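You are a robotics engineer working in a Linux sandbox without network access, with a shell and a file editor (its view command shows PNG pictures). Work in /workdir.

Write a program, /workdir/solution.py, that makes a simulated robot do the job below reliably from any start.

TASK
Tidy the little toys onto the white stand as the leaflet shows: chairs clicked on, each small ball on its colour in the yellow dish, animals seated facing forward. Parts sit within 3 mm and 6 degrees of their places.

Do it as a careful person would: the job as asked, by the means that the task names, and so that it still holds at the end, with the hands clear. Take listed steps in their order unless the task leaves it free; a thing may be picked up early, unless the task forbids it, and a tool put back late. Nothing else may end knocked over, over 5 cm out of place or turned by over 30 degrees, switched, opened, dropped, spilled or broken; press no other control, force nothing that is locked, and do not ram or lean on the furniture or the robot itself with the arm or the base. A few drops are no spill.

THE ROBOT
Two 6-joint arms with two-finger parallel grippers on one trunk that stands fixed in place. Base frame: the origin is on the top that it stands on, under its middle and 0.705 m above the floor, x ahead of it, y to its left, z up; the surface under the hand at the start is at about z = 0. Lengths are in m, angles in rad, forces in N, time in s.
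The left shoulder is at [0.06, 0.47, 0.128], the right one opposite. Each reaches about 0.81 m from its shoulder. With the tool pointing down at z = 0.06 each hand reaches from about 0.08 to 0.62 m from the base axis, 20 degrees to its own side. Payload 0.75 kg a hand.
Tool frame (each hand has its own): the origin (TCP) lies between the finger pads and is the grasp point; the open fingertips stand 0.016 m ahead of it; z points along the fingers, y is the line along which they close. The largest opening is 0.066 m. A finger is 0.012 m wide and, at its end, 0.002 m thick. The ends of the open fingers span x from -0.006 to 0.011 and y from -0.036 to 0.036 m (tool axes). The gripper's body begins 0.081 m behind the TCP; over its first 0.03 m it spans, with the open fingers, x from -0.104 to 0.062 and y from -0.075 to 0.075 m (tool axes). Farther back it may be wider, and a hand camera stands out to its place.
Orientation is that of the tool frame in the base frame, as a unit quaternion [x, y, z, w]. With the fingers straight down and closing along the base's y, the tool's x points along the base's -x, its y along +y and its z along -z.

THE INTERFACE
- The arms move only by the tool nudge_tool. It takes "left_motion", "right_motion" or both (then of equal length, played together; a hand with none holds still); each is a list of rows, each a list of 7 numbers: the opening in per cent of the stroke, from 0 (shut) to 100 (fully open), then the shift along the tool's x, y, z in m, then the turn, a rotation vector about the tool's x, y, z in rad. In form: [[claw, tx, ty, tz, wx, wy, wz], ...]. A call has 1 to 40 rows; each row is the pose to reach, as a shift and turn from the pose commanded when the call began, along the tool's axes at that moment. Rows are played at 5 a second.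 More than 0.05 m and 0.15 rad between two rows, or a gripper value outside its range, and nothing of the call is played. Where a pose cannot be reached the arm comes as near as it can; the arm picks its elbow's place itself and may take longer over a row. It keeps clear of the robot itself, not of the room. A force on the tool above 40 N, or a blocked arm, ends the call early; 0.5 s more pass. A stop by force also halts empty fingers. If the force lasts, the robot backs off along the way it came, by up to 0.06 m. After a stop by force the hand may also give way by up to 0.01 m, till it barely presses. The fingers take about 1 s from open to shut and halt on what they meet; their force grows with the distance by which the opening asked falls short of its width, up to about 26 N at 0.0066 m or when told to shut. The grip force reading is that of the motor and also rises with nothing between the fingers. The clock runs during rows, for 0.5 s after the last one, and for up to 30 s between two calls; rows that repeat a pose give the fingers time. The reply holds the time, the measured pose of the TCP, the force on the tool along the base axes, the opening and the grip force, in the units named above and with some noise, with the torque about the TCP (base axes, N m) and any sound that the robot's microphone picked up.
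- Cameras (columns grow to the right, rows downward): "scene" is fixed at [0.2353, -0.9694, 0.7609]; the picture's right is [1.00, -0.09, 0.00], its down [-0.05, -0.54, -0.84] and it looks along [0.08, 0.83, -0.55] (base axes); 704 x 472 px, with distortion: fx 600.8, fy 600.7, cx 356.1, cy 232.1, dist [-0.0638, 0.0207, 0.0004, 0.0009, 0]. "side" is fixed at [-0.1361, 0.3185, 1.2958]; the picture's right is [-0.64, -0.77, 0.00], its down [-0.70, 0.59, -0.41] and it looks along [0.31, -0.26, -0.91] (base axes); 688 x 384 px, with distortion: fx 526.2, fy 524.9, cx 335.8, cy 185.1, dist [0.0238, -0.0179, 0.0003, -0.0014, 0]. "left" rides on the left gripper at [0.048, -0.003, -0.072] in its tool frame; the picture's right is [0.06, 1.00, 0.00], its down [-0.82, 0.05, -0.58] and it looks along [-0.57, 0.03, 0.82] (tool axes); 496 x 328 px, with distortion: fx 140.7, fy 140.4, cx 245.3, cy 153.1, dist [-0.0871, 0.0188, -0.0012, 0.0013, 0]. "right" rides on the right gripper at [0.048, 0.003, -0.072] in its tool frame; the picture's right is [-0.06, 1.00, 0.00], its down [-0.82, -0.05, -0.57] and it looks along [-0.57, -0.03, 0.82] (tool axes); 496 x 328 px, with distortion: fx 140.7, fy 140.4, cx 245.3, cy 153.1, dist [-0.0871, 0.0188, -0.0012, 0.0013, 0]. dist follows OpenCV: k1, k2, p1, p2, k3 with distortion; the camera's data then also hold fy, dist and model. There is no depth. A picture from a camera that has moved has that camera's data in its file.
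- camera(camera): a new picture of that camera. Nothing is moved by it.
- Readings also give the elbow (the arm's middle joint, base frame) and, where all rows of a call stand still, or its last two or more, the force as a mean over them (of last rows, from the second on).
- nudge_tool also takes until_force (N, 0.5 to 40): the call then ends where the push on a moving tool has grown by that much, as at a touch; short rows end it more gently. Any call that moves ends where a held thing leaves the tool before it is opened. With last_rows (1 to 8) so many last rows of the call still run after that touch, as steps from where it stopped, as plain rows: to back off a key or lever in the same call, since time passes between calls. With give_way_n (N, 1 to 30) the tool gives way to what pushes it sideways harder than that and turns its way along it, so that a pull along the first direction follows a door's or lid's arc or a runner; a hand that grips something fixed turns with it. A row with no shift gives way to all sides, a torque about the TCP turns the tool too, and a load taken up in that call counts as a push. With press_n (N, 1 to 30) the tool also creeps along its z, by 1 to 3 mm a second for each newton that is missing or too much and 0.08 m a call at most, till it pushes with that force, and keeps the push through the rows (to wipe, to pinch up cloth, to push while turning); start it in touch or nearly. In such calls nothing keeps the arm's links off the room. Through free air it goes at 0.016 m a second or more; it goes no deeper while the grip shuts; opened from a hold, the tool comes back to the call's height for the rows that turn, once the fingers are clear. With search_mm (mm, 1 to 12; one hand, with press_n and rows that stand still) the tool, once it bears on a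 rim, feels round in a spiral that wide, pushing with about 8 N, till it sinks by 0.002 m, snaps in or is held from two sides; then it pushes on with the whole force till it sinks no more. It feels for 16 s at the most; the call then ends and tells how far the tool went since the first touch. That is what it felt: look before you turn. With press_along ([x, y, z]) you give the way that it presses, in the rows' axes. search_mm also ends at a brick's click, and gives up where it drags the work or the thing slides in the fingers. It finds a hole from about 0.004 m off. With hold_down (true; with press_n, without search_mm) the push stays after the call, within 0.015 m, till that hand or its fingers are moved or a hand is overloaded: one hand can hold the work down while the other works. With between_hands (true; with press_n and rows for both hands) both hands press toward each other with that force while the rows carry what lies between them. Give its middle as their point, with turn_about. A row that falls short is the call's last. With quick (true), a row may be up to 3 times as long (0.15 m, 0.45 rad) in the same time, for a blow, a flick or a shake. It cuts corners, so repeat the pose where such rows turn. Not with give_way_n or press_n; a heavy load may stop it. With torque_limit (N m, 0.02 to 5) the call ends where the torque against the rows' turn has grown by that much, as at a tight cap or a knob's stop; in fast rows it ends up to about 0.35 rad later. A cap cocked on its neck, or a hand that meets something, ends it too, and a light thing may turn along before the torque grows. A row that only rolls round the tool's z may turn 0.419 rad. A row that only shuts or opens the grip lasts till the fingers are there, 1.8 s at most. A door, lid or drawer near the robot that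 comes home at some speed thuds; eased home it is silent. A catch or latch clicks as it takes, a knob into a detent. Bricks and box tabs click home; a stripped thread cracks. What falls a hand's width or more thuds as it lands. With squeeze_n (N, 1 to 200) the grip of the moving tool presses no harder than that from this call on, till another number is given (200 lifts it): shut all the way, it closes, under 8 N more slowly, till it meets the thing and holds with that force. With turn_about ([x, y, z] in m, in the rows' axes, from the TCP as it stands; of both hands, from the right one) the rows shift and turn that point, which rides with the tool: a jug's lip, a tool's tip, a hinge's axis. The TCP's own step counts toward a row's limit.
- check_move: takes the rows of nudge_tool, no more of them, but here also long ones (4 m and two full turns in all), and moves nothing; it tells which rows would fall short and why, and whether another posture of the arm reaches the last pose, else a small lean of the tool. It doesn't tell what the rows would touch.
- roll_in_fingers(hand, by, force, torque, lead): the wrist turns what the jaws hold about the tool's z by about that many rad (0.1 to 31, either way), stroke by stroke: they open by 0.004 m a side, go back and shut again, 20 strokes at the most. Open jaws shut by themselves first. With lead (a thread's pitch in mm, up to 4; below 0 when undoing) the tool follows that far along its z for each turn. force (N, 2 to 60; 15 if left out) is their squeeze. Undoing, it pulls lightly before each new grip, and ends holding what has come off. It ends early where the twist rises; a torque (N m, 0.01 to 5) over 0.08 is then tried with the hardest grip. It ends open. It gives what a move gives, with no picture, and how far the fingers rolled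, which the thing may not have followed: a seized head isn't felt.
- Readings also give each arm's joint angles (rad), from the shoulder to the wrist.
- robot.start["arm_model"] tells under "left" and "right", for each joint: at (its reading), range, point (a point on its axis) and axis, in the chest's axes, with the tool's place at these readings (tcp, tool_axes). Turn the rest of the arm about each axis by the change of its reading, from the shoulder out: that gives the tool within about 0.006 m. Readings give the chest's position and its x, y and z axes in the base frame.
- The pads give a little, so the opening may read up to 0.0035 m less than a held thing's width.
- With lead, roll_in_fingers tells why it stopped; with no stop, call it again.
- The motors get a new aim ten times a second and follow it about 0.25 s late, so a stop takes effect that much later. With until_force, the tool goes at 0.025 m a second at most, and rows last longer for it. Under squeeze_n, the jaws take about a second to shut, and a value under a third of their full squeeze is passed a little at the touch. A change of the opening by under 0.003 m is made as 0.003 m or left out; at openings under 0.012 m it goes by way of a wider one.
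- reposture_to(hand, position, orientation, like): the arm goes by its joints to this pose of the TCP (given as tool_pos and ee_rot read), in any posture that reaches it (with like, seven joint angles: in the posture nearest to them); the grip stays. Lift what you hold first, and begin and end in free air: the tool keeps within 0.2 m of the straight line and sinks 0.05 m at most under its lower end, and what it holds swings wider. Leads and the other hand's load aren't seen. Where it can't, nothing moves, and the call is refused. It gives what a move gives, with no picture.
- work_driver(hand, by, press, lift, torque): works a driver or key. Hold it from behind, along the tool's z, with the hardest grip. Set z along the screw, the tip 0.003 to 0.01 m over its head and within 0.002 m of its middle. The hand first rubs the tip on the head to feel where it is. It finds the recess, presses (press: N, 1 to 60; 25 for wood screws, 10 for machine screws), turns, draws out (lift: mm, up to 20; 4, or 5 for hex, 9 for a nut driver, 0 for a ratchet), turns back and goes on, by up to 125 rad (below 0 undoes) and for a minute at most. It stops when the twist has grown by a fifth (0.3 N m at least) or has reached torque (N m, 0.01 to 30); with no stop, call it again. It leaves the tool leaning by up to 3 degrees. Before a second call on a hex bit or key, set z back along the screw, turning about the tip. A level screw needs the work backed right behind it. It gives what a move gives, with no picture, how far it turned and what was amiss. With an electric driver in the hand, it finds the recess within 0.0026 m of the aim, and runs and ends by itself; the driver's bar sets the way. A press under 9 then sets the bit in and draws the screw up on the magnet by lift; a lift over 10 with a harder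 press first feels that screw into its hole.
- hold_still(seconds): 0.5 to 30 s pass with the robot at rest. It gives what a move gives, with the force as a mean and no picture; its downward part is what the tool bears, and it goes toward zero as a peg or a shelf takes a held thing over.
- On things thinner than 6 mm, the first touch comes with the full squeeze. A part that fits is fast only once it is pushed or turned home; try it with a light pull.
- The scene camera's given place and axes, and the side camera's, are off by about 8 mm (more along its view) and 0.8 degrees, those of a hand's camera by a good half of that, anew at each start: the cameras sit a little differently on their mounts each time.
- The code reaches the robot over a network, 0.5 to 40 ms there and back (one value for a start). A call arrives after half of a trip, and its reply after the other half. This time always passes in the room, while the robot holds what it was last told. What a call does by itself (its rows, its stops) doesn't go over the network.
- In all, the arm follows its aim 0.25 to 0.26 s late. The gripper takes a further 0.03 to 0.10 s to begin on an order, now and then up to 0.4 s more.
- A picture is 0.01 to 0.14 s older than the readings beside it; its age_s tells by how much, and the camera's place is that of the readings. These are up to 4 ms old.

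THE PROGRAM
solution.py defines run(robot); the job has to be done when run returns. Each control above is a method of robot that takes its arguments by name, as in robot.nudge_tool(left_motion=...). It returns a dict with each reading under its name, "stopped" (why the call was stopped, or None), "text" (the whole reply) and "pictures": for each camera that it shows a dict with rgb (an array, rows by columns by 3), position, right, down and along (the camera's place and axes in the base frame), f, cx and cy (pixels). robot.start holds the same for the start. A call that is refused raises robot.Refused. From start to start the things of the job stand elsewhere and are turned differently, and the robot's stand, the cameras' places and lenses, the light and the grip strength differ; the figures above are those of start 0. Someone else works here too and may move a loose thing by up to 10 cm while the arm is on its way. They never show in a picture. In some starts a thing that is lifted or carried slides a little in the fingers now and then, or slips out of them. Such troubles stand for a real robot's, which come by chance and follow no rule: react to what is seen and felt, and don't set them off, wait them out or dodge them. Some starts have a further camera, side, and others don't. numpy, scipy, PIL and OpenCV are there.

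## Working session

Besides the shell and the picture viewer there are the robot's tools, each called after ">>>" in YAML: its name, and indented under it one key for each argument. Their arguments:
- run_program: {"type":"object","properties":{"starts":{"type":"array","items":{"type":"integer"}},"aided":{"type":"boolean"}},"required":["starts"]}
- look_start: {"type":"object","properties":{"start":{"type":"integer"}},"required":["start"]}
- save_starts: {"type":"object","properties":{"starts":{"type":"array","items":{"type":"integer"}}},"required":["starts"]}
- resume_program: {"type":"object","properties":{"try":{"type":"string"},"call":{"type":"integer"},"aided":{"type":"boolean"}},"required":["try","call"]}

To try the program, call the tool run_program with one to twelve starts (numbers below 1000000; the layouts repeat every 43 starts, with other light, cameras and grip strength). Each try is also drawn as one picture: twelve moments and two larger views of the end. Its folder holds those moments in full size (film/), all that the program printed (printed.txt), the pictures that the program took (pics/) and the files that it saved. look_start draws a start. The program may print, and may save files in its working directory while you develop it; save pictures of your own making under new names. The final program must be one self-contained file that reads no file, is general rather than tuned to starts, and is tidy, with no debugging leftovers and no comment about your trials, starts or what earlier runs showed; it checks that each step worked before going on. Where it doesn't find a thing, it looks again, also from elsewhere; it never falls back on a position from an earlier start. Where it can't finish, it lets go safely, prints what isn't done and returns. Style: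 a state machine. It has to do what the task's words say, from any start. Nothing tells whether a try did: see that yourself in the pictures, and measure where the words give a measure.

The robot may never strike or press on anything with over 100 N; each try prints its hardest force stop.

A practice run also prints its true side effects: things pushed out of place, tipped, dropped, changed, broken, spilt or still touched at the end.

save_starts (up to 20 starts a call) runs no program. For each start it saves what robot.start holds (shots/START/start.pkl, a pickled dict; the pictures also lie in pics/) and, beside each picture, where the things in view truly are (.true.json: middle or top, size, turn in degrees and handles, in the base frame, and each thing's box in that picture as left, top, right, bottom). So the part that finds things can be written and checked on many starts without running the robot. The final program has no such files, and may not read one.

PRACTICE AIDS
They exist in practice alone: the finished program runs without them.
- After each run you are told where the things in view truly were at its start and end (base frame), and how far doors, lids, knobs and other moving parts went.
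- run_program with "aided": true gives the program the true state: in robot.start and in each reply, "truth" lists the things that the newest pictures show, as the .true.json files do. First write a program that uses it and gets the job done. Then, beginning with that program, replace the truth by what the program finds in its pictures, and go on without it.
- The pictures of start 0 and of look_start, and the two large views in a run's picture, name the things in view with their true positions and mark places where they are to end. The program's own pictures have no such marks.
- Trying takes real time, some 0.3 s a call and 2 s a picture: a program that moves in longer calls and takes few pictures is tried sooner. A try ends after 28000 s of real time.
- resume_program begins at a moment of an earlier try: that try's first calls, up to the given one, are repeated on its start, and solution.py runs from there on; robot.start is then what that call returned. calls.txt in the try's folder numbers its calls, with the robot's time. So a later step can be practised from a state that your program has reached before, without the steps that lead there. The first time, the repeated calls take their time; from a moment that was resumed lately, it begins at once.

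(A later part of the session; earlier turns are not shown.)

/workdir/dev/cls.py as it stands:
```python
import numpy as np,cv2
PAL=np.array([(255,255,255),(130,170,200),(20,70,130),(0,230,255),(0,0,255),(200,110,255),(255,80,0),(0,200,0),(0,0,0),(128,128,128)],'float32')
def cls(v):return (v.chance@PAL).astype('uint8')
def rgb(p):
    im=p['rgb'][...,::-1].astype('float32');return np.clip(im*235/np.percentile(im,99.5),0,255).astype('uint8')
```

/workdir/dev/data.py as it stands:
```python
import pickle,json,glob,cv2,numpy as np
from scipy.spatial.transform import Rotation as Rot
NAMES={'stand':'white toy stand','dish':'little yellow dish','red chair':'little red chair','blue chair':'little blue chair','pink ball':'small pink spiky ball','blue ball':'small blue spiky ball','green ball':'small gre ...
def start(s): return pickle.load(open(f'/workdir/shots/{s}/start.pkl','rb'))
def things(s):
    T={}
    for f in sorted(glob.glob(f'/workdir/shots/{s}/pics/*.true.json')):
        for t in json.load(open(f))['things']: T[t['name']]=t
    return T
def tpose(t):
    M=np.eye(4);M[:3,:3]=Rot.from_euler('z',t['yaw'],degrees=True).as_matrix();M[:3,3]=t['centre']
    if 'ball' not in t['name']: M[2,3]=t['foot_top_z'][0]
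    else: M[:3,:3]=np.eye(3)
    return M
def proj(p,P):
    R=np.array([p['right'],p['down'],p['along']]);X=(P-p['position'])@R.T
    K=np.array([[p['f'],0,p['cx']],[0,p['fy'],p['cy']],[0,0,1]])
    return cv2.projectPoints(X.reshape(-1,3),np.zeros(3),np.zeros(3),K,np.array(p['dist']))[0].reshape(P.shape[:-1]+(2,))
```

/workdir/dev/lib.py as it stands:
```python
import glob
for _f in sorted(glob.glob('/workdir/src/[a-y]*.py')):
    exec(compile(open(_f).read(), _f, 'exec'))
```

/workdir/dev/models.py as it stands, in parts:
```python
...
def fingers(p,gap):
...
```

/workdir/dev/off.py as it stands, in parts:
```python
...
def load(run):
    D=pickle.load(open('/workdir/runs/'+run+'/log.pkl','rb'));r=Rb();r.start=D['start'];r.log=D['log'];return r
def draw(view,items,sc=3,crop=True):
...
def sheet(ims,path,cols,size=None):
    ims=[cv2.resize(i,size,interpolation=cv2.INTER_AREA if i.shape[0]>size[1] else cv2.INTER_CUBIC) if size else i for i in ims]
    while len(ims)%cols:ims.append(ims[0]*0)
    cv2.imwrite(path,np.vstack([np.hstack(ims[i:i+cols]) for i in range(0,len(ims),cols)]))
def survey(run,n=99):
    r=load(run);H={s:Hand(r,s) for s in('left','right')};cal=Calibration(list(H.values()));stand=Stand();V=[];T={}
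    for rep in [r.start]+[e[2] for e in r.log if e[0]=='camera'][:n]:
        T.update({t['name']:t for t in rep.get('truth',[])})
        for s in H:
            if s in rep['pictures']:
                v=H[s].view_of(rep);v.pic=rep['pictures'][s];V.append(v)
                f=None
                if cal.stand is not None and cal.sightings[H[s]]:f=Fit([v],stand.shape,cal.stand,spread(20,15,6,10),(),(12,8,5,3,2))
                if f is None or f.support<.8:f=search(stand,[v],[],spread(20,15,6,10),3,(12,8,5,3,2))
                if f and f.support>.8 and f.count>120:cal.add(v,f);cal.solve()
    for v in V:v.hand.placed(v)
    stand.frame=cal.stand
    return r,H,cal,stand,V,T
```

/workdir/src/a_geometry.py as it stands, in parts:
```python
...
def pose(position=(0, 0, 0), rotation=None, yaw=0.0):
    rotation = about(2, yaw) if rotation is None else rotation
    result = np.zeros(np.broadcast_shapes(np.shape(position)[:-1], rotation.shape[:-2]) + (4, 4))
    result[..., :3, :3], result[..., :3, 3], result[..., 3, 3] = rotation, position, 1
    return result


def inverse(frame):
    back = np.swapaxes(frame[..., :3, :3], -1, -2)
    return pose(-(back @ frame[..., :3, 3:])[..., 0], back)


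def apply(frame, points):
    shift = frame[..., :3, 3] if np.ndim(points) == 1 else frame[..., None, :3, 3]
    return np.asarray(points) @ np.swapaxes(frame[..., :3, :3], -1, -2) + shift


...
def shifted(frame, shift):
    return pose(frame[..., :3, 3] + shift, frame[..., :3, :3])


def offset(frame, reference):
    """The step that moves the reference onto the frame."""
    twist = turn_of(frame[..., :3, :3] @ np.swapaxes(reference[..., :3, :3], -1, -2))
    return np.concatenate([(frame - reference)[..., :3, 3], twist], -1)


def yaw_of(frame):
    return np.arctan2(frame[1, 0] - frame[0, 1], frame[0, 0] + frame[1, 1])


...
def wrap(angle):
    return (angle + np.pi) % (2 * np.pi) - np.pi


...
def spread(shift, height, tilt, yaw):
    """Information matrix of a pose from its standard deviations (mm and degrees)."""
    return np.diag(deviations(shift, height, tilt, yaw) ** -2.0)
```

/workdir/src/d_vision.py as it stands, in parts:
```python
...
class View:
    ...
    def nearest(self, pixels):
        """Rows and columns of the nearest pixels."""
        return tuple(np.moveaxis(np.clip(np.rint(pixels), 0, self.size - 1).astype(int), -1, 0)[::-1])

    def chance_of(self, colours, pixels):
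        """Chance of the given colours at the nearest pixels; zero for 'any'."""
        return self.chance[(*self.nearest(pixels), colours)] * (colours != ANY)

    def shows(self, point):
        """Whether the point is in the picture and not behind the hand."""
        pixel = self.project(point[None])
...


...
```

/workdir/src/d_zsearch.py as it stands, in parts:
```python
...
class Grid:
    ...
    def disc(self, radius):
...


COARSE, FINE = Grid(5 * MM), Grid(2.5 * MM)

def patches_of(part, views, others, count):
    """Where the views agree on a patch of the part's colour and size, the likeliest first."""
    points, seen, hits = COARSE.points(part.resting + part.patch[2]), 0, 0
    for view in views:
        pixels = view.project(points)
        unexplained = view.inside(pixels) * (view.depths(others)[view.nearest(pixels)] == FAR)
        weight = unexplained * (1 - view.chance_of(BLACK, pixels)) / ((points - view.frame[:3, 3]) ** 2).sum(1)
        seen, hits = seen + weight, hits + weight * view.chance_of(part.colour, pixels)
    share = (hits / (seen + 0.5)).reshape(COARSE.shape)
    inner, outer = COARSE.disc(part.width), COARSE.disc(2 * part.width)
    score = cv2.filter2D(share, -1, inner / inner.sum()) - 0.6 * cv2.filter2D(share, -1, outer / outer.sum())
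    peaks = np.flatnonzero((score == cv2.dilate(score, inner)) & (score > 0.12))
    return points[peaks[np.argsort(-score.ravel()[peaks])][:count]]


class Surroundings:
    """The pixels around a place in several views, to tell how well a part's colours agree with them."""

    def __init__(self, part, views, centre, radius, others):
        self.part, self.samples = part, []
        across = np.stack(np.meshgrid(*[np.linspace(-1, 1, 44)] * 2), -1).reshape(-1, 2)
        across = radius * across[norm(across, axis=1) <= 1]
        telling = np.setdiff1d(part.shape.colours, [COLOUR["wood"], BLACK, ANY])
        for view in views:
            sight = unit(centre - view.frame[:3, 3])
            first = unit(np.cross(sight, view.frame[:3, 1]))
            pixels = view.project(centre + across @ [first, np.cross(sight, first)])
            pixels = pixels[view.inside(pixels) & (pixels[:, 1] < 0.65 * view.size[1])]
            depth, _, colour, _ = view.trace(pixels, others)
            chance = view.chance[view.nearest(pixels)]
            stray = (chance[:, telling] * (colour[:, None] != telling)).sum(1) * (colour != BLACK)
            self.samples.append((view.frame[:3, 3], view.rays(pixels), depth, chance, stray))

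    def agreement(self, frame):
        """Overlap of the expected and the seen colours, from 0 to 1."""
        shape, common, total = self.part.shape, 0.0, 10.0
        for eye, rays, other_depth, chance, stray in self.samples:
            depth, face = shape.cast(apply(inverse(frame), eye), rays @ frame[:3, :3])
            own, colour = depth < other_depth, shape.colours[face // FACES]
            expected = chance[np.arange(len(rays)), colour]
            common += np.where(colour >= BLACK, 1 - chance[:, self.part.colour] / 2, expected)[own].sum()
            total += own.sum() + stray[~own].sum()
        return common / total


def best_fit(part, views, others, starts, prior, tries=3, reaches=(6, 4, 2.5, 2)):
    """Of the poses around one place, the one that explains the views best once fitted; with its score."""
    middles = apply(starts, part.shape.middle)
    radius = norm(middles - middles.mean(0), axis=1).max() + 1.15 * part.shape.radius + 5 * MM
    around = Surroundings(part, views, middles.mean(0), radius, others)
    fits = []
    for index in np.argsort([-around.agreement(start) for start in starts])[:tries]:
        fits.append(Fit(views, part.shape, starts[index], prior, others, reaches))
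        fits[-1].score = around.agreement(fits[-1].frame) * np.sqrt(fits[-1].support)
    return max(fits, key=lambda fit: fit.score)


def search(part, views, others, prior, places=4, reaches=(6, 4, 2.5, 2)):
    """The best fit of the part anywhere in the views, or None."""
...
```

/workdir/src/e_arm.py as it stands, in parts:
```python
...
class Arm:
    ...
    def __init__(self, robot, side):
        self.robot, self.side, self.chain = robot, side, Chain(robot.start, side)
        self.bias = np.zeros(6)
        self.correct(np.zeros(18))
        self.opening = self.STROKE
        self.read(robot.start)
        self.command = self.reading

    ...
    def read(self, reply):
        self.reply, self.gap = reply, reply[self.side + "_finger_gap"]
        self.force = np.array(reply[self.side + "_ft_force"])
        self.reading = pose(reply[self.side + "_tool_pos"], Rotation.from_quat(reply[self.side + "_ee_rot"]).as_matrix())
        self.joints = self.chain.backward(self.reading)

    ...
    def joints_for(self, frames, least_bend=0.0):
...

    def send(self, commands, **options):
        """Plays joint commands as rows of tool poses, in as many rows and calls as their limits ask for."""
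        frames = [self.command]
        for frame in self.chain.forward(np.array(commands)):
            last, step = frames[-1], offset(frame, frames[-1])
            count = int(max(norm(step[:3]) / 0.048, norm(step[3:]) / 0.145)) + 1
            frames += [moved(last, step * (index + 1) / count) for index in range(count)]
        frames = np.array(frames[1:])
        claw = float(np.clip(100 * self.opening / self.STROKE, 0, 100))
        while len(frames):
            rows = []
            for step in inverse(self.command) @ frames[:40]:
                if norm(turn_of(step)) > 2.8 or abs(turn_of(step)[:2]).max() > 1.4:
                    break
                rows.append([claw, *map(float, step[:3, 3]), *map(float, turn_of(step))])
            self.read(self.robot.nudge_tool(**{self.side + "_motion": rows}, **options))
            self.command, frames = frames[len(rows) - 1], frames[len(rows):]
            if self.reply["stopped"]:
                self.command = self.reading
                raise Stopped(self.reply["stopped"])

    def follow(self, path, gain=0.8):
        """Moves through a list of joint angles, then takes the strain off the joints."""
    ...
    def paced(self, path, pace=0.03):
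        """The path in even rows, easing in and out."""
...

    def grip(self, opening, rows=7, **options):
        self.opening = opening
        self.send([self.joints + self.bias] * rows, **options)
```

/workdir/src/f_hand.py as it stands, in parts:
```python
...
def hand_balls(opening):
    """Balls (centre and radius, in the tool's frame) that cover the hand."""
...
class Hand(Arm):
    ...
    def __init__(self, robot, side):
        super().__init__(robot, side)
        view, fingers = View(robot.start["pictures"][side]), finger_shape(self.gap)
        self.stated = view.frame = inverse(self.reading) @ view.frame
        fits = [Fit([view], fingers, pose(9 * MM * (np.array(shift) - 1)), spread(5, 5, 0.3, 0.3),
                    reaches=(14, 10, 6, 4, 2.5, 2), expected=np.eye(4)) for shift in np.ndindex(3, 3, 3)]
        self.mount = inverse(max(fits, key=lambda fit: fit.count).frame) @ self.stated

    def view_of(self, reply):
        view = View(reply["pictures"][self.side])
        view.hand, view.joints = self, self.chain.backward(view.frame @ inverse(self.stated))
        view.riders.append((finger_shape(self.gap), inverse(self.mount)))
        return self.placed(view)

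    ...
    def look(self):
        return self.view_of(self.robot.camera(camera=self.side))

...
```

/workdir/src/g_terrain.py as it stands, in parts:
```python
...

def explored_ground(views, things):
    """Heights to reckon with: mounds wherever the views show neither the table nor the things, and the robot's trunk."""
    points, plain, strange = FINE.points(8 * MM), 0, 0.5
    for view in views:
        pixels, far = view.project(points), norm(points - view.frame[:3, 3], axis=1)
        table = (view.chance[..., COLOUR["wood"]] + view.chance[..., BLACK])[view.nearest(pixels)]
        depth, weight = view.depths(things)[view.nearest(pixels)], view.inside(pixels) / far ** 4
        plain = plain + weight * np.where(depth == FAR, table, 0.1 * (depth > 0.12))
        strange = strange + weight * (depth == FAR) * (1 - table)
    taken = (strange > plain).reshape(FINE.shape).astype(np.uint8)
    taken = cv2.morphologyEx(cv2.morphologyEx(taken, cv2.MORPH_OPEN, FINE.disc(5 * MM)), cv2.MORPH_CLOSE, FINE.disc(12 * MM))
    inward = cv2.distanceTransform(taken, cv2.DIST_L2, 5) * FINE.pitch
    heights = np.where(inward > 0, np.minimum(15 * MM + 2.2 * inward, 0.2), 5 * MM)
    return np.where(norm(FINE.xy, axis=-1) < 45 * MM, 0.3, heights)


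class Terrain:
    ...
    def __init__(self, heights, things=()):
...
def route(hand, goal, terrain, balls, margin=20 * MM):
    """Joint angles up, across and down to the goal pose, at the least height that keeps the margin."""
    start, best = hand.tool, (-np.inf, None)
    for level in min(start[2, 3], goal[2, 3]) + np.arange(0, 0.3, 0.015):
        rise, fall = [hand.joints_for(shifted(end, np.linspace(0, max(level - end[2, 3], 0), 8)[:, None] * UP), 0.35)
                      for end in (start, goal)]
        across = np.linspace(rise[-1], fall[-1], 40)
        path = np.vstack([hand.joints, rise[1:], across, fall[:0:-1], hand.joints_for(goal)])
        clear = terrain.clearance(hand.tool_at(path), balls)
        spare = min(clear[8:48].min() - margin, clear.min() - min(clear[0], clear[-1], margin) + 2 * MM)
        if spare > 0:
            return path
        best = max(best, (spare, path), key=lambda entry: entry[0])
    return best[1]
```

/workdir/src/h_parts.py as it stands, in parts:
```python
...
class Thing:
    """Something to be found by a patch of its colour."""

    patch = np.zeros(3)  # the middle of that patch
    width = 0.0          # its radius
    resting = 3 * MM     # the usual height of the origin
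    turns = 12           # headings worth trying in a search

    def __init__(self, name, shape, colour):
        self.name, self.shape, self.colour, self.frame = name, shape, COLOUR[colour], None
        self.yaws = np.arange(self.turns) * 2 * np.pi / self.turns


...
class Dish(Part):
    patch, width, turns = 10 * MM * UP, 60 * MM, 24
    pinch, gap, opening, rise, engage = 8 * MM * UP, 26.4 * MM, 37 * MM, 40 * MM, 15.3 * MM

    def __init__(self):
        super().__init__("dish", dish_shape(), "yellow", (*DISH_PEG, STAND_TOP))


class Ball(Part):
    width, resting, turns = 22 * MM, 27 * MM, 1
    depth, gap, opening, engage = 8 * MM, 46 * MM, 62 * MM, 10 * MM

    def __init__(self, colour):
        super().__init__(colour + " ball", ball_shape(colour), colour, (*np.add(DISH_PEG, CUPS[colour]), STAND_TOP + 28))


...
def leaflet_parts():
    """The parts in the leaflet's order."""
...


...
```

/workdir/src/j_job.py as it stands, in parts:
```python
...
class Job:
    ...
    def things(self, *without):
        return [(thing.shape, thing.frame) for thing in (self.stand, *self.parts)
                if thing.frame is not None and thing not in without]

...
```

```bash
cd /workdir; cat > t.py <<'E'
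import sys;sys.path.insert(0,'dev')
from off import *
r,H,cal,stand,V,T=survey('013_start0',19);G=cal.stand@inverse(data.tpose(T[data.NAMES['stand']]))
known=[(stand.shape,stand.frame)];P=leaflet_parts();known.append((P[2].shape,search(P[2],V,known,RESTING).frame));p=P[0]
tr=G@data.tpose(T[data.NAMES[p.name]]);place=patches_of(p,V,known,4)[0];print(place-tr[:3,3])
near=sorted([v for v in V if v.shows(place)],key=lambda v:norm(v.frame[:3,3]-place))[:4]
S=pose(place,yaw=p.yaws)@pose(-p.patch);A=Surroundings(p,near,place,.06,known)
for s in S:
    f=Fit(near,p.shape,s,RESTING,known,(6,4,2.5,2));print('%4d %.3f -> %.3f %.2f'%(wrap(yaw_of(s)-yaw_of(tr))/DEG,A.agreement(s),A.agreement(f.frame),f.support),offset(f.frame,tr)/U)
f=search(p,V,known,RESTING)
ims=[draw(v,[(p.shape,f.frame)]+known,4) for v in near]
rep=[e[2] for e in r.log if e[0]=='camera'][19];v=H['left'].view_of(rep);v.pic=rep['pictures']['left']
A=Surroundings(p,[v],place,.06,known)
for s in f.frame@pose(yaw=p.yaws):
    g=Fit([v],p.shape,s,RESTING,known,(6,4,2.5,2));print('%4d %.3f -> %.3f %.2f'%(wrap(yaw_of(s)-yaw_of(tr))/DEG,A.agreement(s),A.agreement(g.frame),g.support),offset(g.frame,tr)/U)
ims.append(draw(v,[(p.shape,f.frame)]+known,4))
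sheet(ims,'v/a.png',5,(300,300))
E
python t.py
```

```text
[ 0. -0.  0.]
 113 0.767 -> 0.777 0.66 [ -0.4   0.3   0.4   0.   -0.  122.4]
 143 0.764 -> 0.767 0.65 [ -0.4   0.3   0.5  -0.1   0.  137.1]
 173 0.751 -> 0.755 0.59 [ -0.3   0.3   0.6  -0.1   0.  165.6]
-156 0.731 -> 0.761 0.61 [  -0.3    0.4    1.     0.    -0.1 -158.9]
-126 0.732 -> 0.807 0.66 [  -0.2    0.4    1.    -0.     0.  -113.9]
 -96 0.736 -> 0.840 0.70 [ -0.1   0.3   1.5  -0.    0.  -80.7]
 -66 0.739 -> 0.853 0.75 [ -0.1   0.3   1.5  -0.1   0.1 -62.3]
 -36 0.748 -> 0.871 0.81 [ -0.2   0.3   1.4   0.1   0.  -30.7]
  -6 0.763 -> 0.892 0.88 [-0.2  0.3  1.4  0.1  0.   0.1]
  23 0.759 -> 0.877 0.82 [-0.2  0.3  1.3  0.1 -0.  22.2]
  53 0.760 -> 0.846 0.78 [-0.3  0.3  1.   0.1  0.  54.1]
  83 0.766 -> 0.800 0.70 [-0.4  0.3  0.5 -0.   0.  94.5]
  94 0.710 -> 0.726 0.69 [-0.4  0.1  2.2  0.1  0.  96.4]
 124 0.662 -> 0.686 0.63 [ -0.4   0.1   2.1   0.1  -0.  119.9]
 154 0.644 -> 0.663 0.55 [ -0.1  -0.1   0.9   0.1  -0.  150.8]
-175 0.667 -> 0.689 0.64 [  -0.5    0.1    2.6   -0.1    0.  -173.9]
-145 0.677 -> 0.702 0.68 [  -0.4    0.3    1.8   -0.2   -0.2 -141.3]
-115 0.708 -> 0.729 0.71 [  -0.4    0.3    2.    -0.1   -0.1 -115.6]
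 -85 0.751 -> 0.781 0.74 [ -0.4   0.3   1.8  -0.1  -0.1 -81.6]
 -55 0.802 -> 0.826 0.74 [ -0.4   0.3   1.9  -0.1  -0.  -56.3]
 -25 0.864 -> 0.897 0.85 [ -0.4   0.3   2.1  -0.2  -0.  -17.5]
   4 0.907 -> 0.933 0.94 [-0.4  0.3  2.1 -0.1  0.  -0.2]
  34 0.832 -> 0.882 0.81 [-0.5  0.2  2.2 -0.1 -0.1 21.3]
  64 0.767 -> 0.817 0.75 [-0.5  0.2  2.3 -0.  -0.1 48.2]
```

View /workdir/v/a.png

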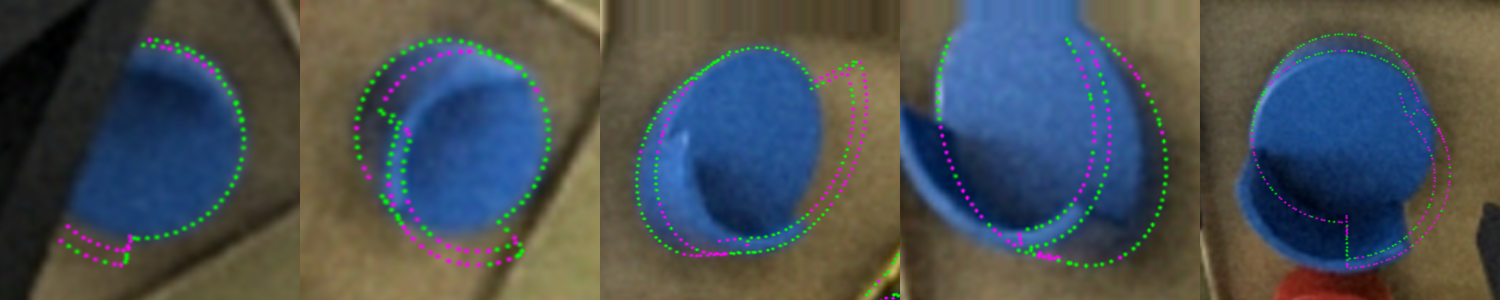

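```bash
cd /workdir; python - <<'E'
import pickle
D=pickle.load(open('/workdir/runs/013_start0/log.pkl','rb'))
for n,k,r in D['log']:
    if 'heard' in r['text']:print(n,[x for x in r if x not in D['start']],r.get('heard'));print(r['text'][-700:][:300])
print(D['log'][-1][2].keys(),D['log'][-1][2]['text'][:300])
E
python - <<'E'
s=open('/workdir/src/d_zsearch.py').read()
a=s.index('def best_fit')
s=s[:a]+'''def best_fit(thing, views, others, start, prior, reaches=(6, 4, 2.5, 2), yaws=None):
    """The thing fitted near the start pose, at the heading that explains the views best; the fit gets a score."""
    yaws = thing.yaws if yaws is None else yaws
    radius = norm(thing.patch - thing.shape.middle) + 1.15 * thing.shape.radius + 5 * MM
    around, fits, tried = Surroundings(thing, views, apply(start, thing.patch), radius, others), [], []
    for _ in range(3):
        pivot = apply(start, thing.patch)
        starts = pose(pivot, yaw=yaws) @ shifted(start, -pivot)
        for start in starts[np.argsort([-around.agreement(frame) for frame in starts])[:2]]:
            if not any(norm(offset(start, frame)[3:]) < 5 * DEG for frame in tried):
                fit = Fit(views, thing.shape, start, prior + thing.steady, others, reaches)
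                fit.score = around.agreement(fit.frame) * np.sqrt(fit.support)
                fits.append(fit)
                tried.append(fit.frame)
        best = max(fits, key=lambda fit: fit.score)
        start = best.frame
    return best


def search(thing, views, others, prior, places=4, reaches=(6, 4, 2.5, 2)):
    """The best fit of the thing anywhere in the views, or None."""
    fits = []
    for place in patches_of(thing, views, others, places):
        near = sorted([view for view in views if view.shows(place)], key=lambda view: norm(view.frame[:3, 3] - place))
        if near:
            fits.append(best_fit(thing, near[:4], others, pose(place - thing.patch), prior, reaches))
    return max(fits, key=lambda fit: fit.score, default=None)
'''
s=s.replace("def patches_of(part,","def patches_of(thing,").replace("part.resting + part.patch","thing.resting + thing.patch").replace("chance_of(part.colour","chance_of(thing.colour").replace("COARSE.disc(part.width), COARSE.disc(2 * part.width)","COARSE.disc(thing.width), COARSE.disc(2 * thing.width)").replace("of the part's colour","of the thing's colour")
s=s.replace("how well a part's","how well a thing's").replace("self, part, views","self, thing, views").replace("self.part, self.samples = part","self.thing, self.samples = thing").replace("part.shape","thing.shape").replace("self.part.colour","self.thing.colour")
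open('/workdir/src/d_zsearch.py','w').write(s)
s=open('/workdir/src/h_parts.py').read()
s=s.replace('''    turns = 12           # headings worth trying in a search
''','''    turns = 24           # headings worth trying in a search
    steady = 0.0         # keeps a fit from turning where a turn doesn't show
''').replace("patch, width, turns = 10 * MM * UP, 60 * MM, 24","patch, width = 10 * MM * UP, 60 * MM")
s=s.replace("width, resting, turns = 22 * MM, 27 * MM, 1","width, resting, turns, steady = 22 * MM, 27 * MM, 1, spread(1e3, 1e3, 1e-3, 1e-3)")
open('/workdir/src/h_parts.py','w').write(s)
E
cat > t.py <<'E'
import sys;sys.path.insert(0,'dev')
from off import *
for run in sys.argv[1:]:
    r,H,cal,stand,V,T=survey(run,19);G=cal.stand@inverse(data.tpose(T[data.NAMES['stand']]))
    known=[(stand.shape,stand.frame)]
    for p in sorted(leaflet_parts(),key=lambda p:-p.width):
        t=time.time();f=search(p,V,known,RESTING);print('  %-11s'%p.name,offset(f.frame,G@data.tpose(T[data.NAMES[p.name]]))/U,'%.2f %.2f %.1fs'%(f.score,f.support,time.time()-t));known.append((p.shape,f.frame))
E
python t.py 013_start0 012_start8
```

```text
nudge_tool ["left joints allow a turn about the tool's z of", 'heard'] snap
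orce: [2.5, -3.3, 6.7]
left_moment: [0.25, 0.34, -0.02]
left_finger_gap: 0.0546
left_grip_force: 25.0
left_joint angles: [0.874, 0.513, 0.0, 1.412, 0.026, 1.229, 1.97]
left_elbow: [0.1883, 0.317, 0.3599]
right_tool_pos: [0.2321, -0.4158, 0.251]
right_ee_rot: [0.035, 0.999, 0.036, 0.015]
right_ft_for
dict_keys(['stopped', 'text', 'taken', 'truth', 'pictures']) taken
  dish        [-0.2  1.   1.5  0.7 -0.2  0. ] 0.76 0.87 2.9s
  blue chair  [-0.2  0.3  1.5  0.1  0.   0. ] 0.84 0.86 3.5s
  red chair   [-0.   0.8  0.5  0.1 -0.4  0.3] 0.87 0.92 2.7s
  blue ball   [-0.6 -2.  -2.6 -0.   0.   0.7] 0.73 0.65 0.6s
  pink ball   [ 0.3  0.  -3.4 -0.  -0.   0.7] 0.78 0.74 0.5s
  green ball  [-0.  -0.3 -2.2 -0.  -0.   0.7] 0.72 0.65 0.6s
  rabbit      [ 0.7 -0.2  0.6  0.3  0.1  0.9] 0.80 0.87 3.0s
  bear        [ 1.3 -1.1 -0.8 -0.2 -0.  -0.5] 0.64 0.79 3.0s
  dish        [-2.4 -0.1  1.3  0.6 -0.1  0.5] 0.78 0.92 3.6s
  blue chair  [-1.1 -0.6  0.9  0.4 -0.3  0.2] 0.87 0.89 2.4s
  red chair   [-1.  -0.6  0.3  0.3  0.6  1.7] 0.85 0.85 2.9s
  blue ball   [ 3.8 -1.9 -1.9 -0.   0.   1.1] 0.76 0.76 0.6s
  pink ball   [ 2.  -2.5 -3.2 -0.   0.   1.1] 0.78 0.76 0.7s
  green ball  [ 2.  -0.5 -2.2 -0.  -0.   1.1] 0.64 0.52 0.6s
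  rabbit      [ 0.2 -1.1  1.   0.1 -0.2 -0.2] 0.70 0.84 2.0s
  bear        [ 2.9 -1.2 -0.2  0.   0.1  0.7] 0.56 0.71 2.2s
```

```bash
cd /workdir; python - <<'E'
s=open('/workdir/src/e_arm.py').read()
a=s.index('    def grip(self')
s=s[:a]+'''    def push(self, target):
        """Moves slowly to a pose that something may bar; the height still left."""
        self.follow(self.paced(self.joints_for(np.array([self.tool, target])), 0.003), 0)
        return (self.tool - target)[2, 3]

    def grip(self, opening, rows=7):
        """Stops pushing where the tool is, and moves the fingers."""
        self.opening = opening
        self.send([self.joints + self.bias] * rows)

    def restart(self):
        """Makes the commanded pose known again after a stop."""
        reply = self.reply
        place = {"position": reply[self.side + "_tool_pos"], "orientation": reply[self.side + "_ee_rot"]}
        self.command, self.bias = self.reading, np.zeros(6)
        self.read(self.robot.reposture_to(hand=self.side, like=reply[self.side + "_joint angles"], **place))
'''
s=s.replace("        self.opening = self.STROKE\n","        self.opening, self.heard = self.STROKE, \"\"\n")
s=s.replace("        self.force = np.array","        self.heard += str(reply.get(\"heard\", \"\"))\n        self.force = np.array")
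s=s.replace("def send(self, commands, **options):","def send(self, commands):").replace(": rows}, **options))",": rows}))")
open('/workdir/src/e_arm.py','w').write(s)
s=open('/workdir/src/f_hand.py').read()
s=s.replace('''        super().__init__(robot, side)
''','''        super().__init__(robot, side)
        self.load = self.held = None  # the part in the fingers, and its pose in the tool's frame
''')
s=s.replace('''    def view_of(self, reply):''','''    def balls(self):
        if self.load is None:
            return hand_balls(self.opening)
        points = apply(self.held, self.load.points)
        return np.vstack([hand_balls(self.gap), np.c_[points, np.zeros(len(points))]])

    def view_of(self, reply):''')
s=s.replace('''        return self.view_of(self.robot.camera(camera=self.side))''','''        view = self.view_of(self.robot.camera(camera=self.side))
        if self.load is not None:
            self.load.frame = view.tool @ self.held
        return view''')
open('/workdir/src/f_hand.py','w').write(s)
s=open('/workdir/src/g_terrain.py').read()
s=s.replace("min(start[2, 3], goal[2, 3]) + np.arange","max(start[2, 3], goal[2, 3]) + np.arange")
s=s.replace('''def explored_ground(views, things):
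    """Heights to reckon with: mounds wherever the views show neither the table nor the things, and the robot's trunk."""
    points, plain, strange = FINE.points(8 * MM), 0, 0.5
''','''def explored_ground(views, things):
    """Heights to reckon with, with mounds where the views show neither table nor things; and where it is smooth."""
    points, plain, strange, rough, seen = FINE.points(8 * MM), 0, 0.5, 5.0, 5.0
''')
s=s.replace('''        strange = strange + weight * (depth == FAR) * (1 - table)
''','''        strange = strange + weight * (depth == FAR) * (1 - table)
        sharp, soft = [cv2.GaussianBlur(view.ycc[..., 0], (0, 0), blur)[view.nearest(pixels)] for blur in (0.8, 2.5)]
        rough, seen = rough + weight * (depth == FAR) * abs(sharp / (soft + 0.02) * 1.0 - soft / (soft + 0.02)), seen + weight * (depth == FAR)
''')
s=s.replace("    return np.where(norm(FINE.xy, axis=-1) < 45 * MM, 0.3, heights)","    return np.where(norm(FINE.xy, axis=-1) < 45 * MM, 0.3, heights), (rough / seen).reshape(FINE.shape)")
open('/workdir/src/g_terrain.py','w').write(s)
E
cat > t.py <<'E'
import sys;sys.path.insert(0,'dev')
from off import *
ims=[]
for run in sys.argv[1:]:
    r,H,cal,stand,V,T=survey(run,19);G=cal.stand@inverse(data.tpose(T[data.NAMES['stand']]))
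    known=[(stand.shape,stand.frame)]+[(p.shape,G@data.tpose(T[data.NAMES[p.name]])) for p in leaflet_parts()]
    g,ro=explored_ground(V,known)
    ims.append(cv2.applyColorMap(np.clip(ro*2550,0,255).astype('uint8'),cv2.COLORMAP_TURBO)[::-1,::-1])
sheet(ims,'v/a.png',3,(640,420))
E
python t.py 013_start0 012_start8 012_start32
```

```text
(no output)
```

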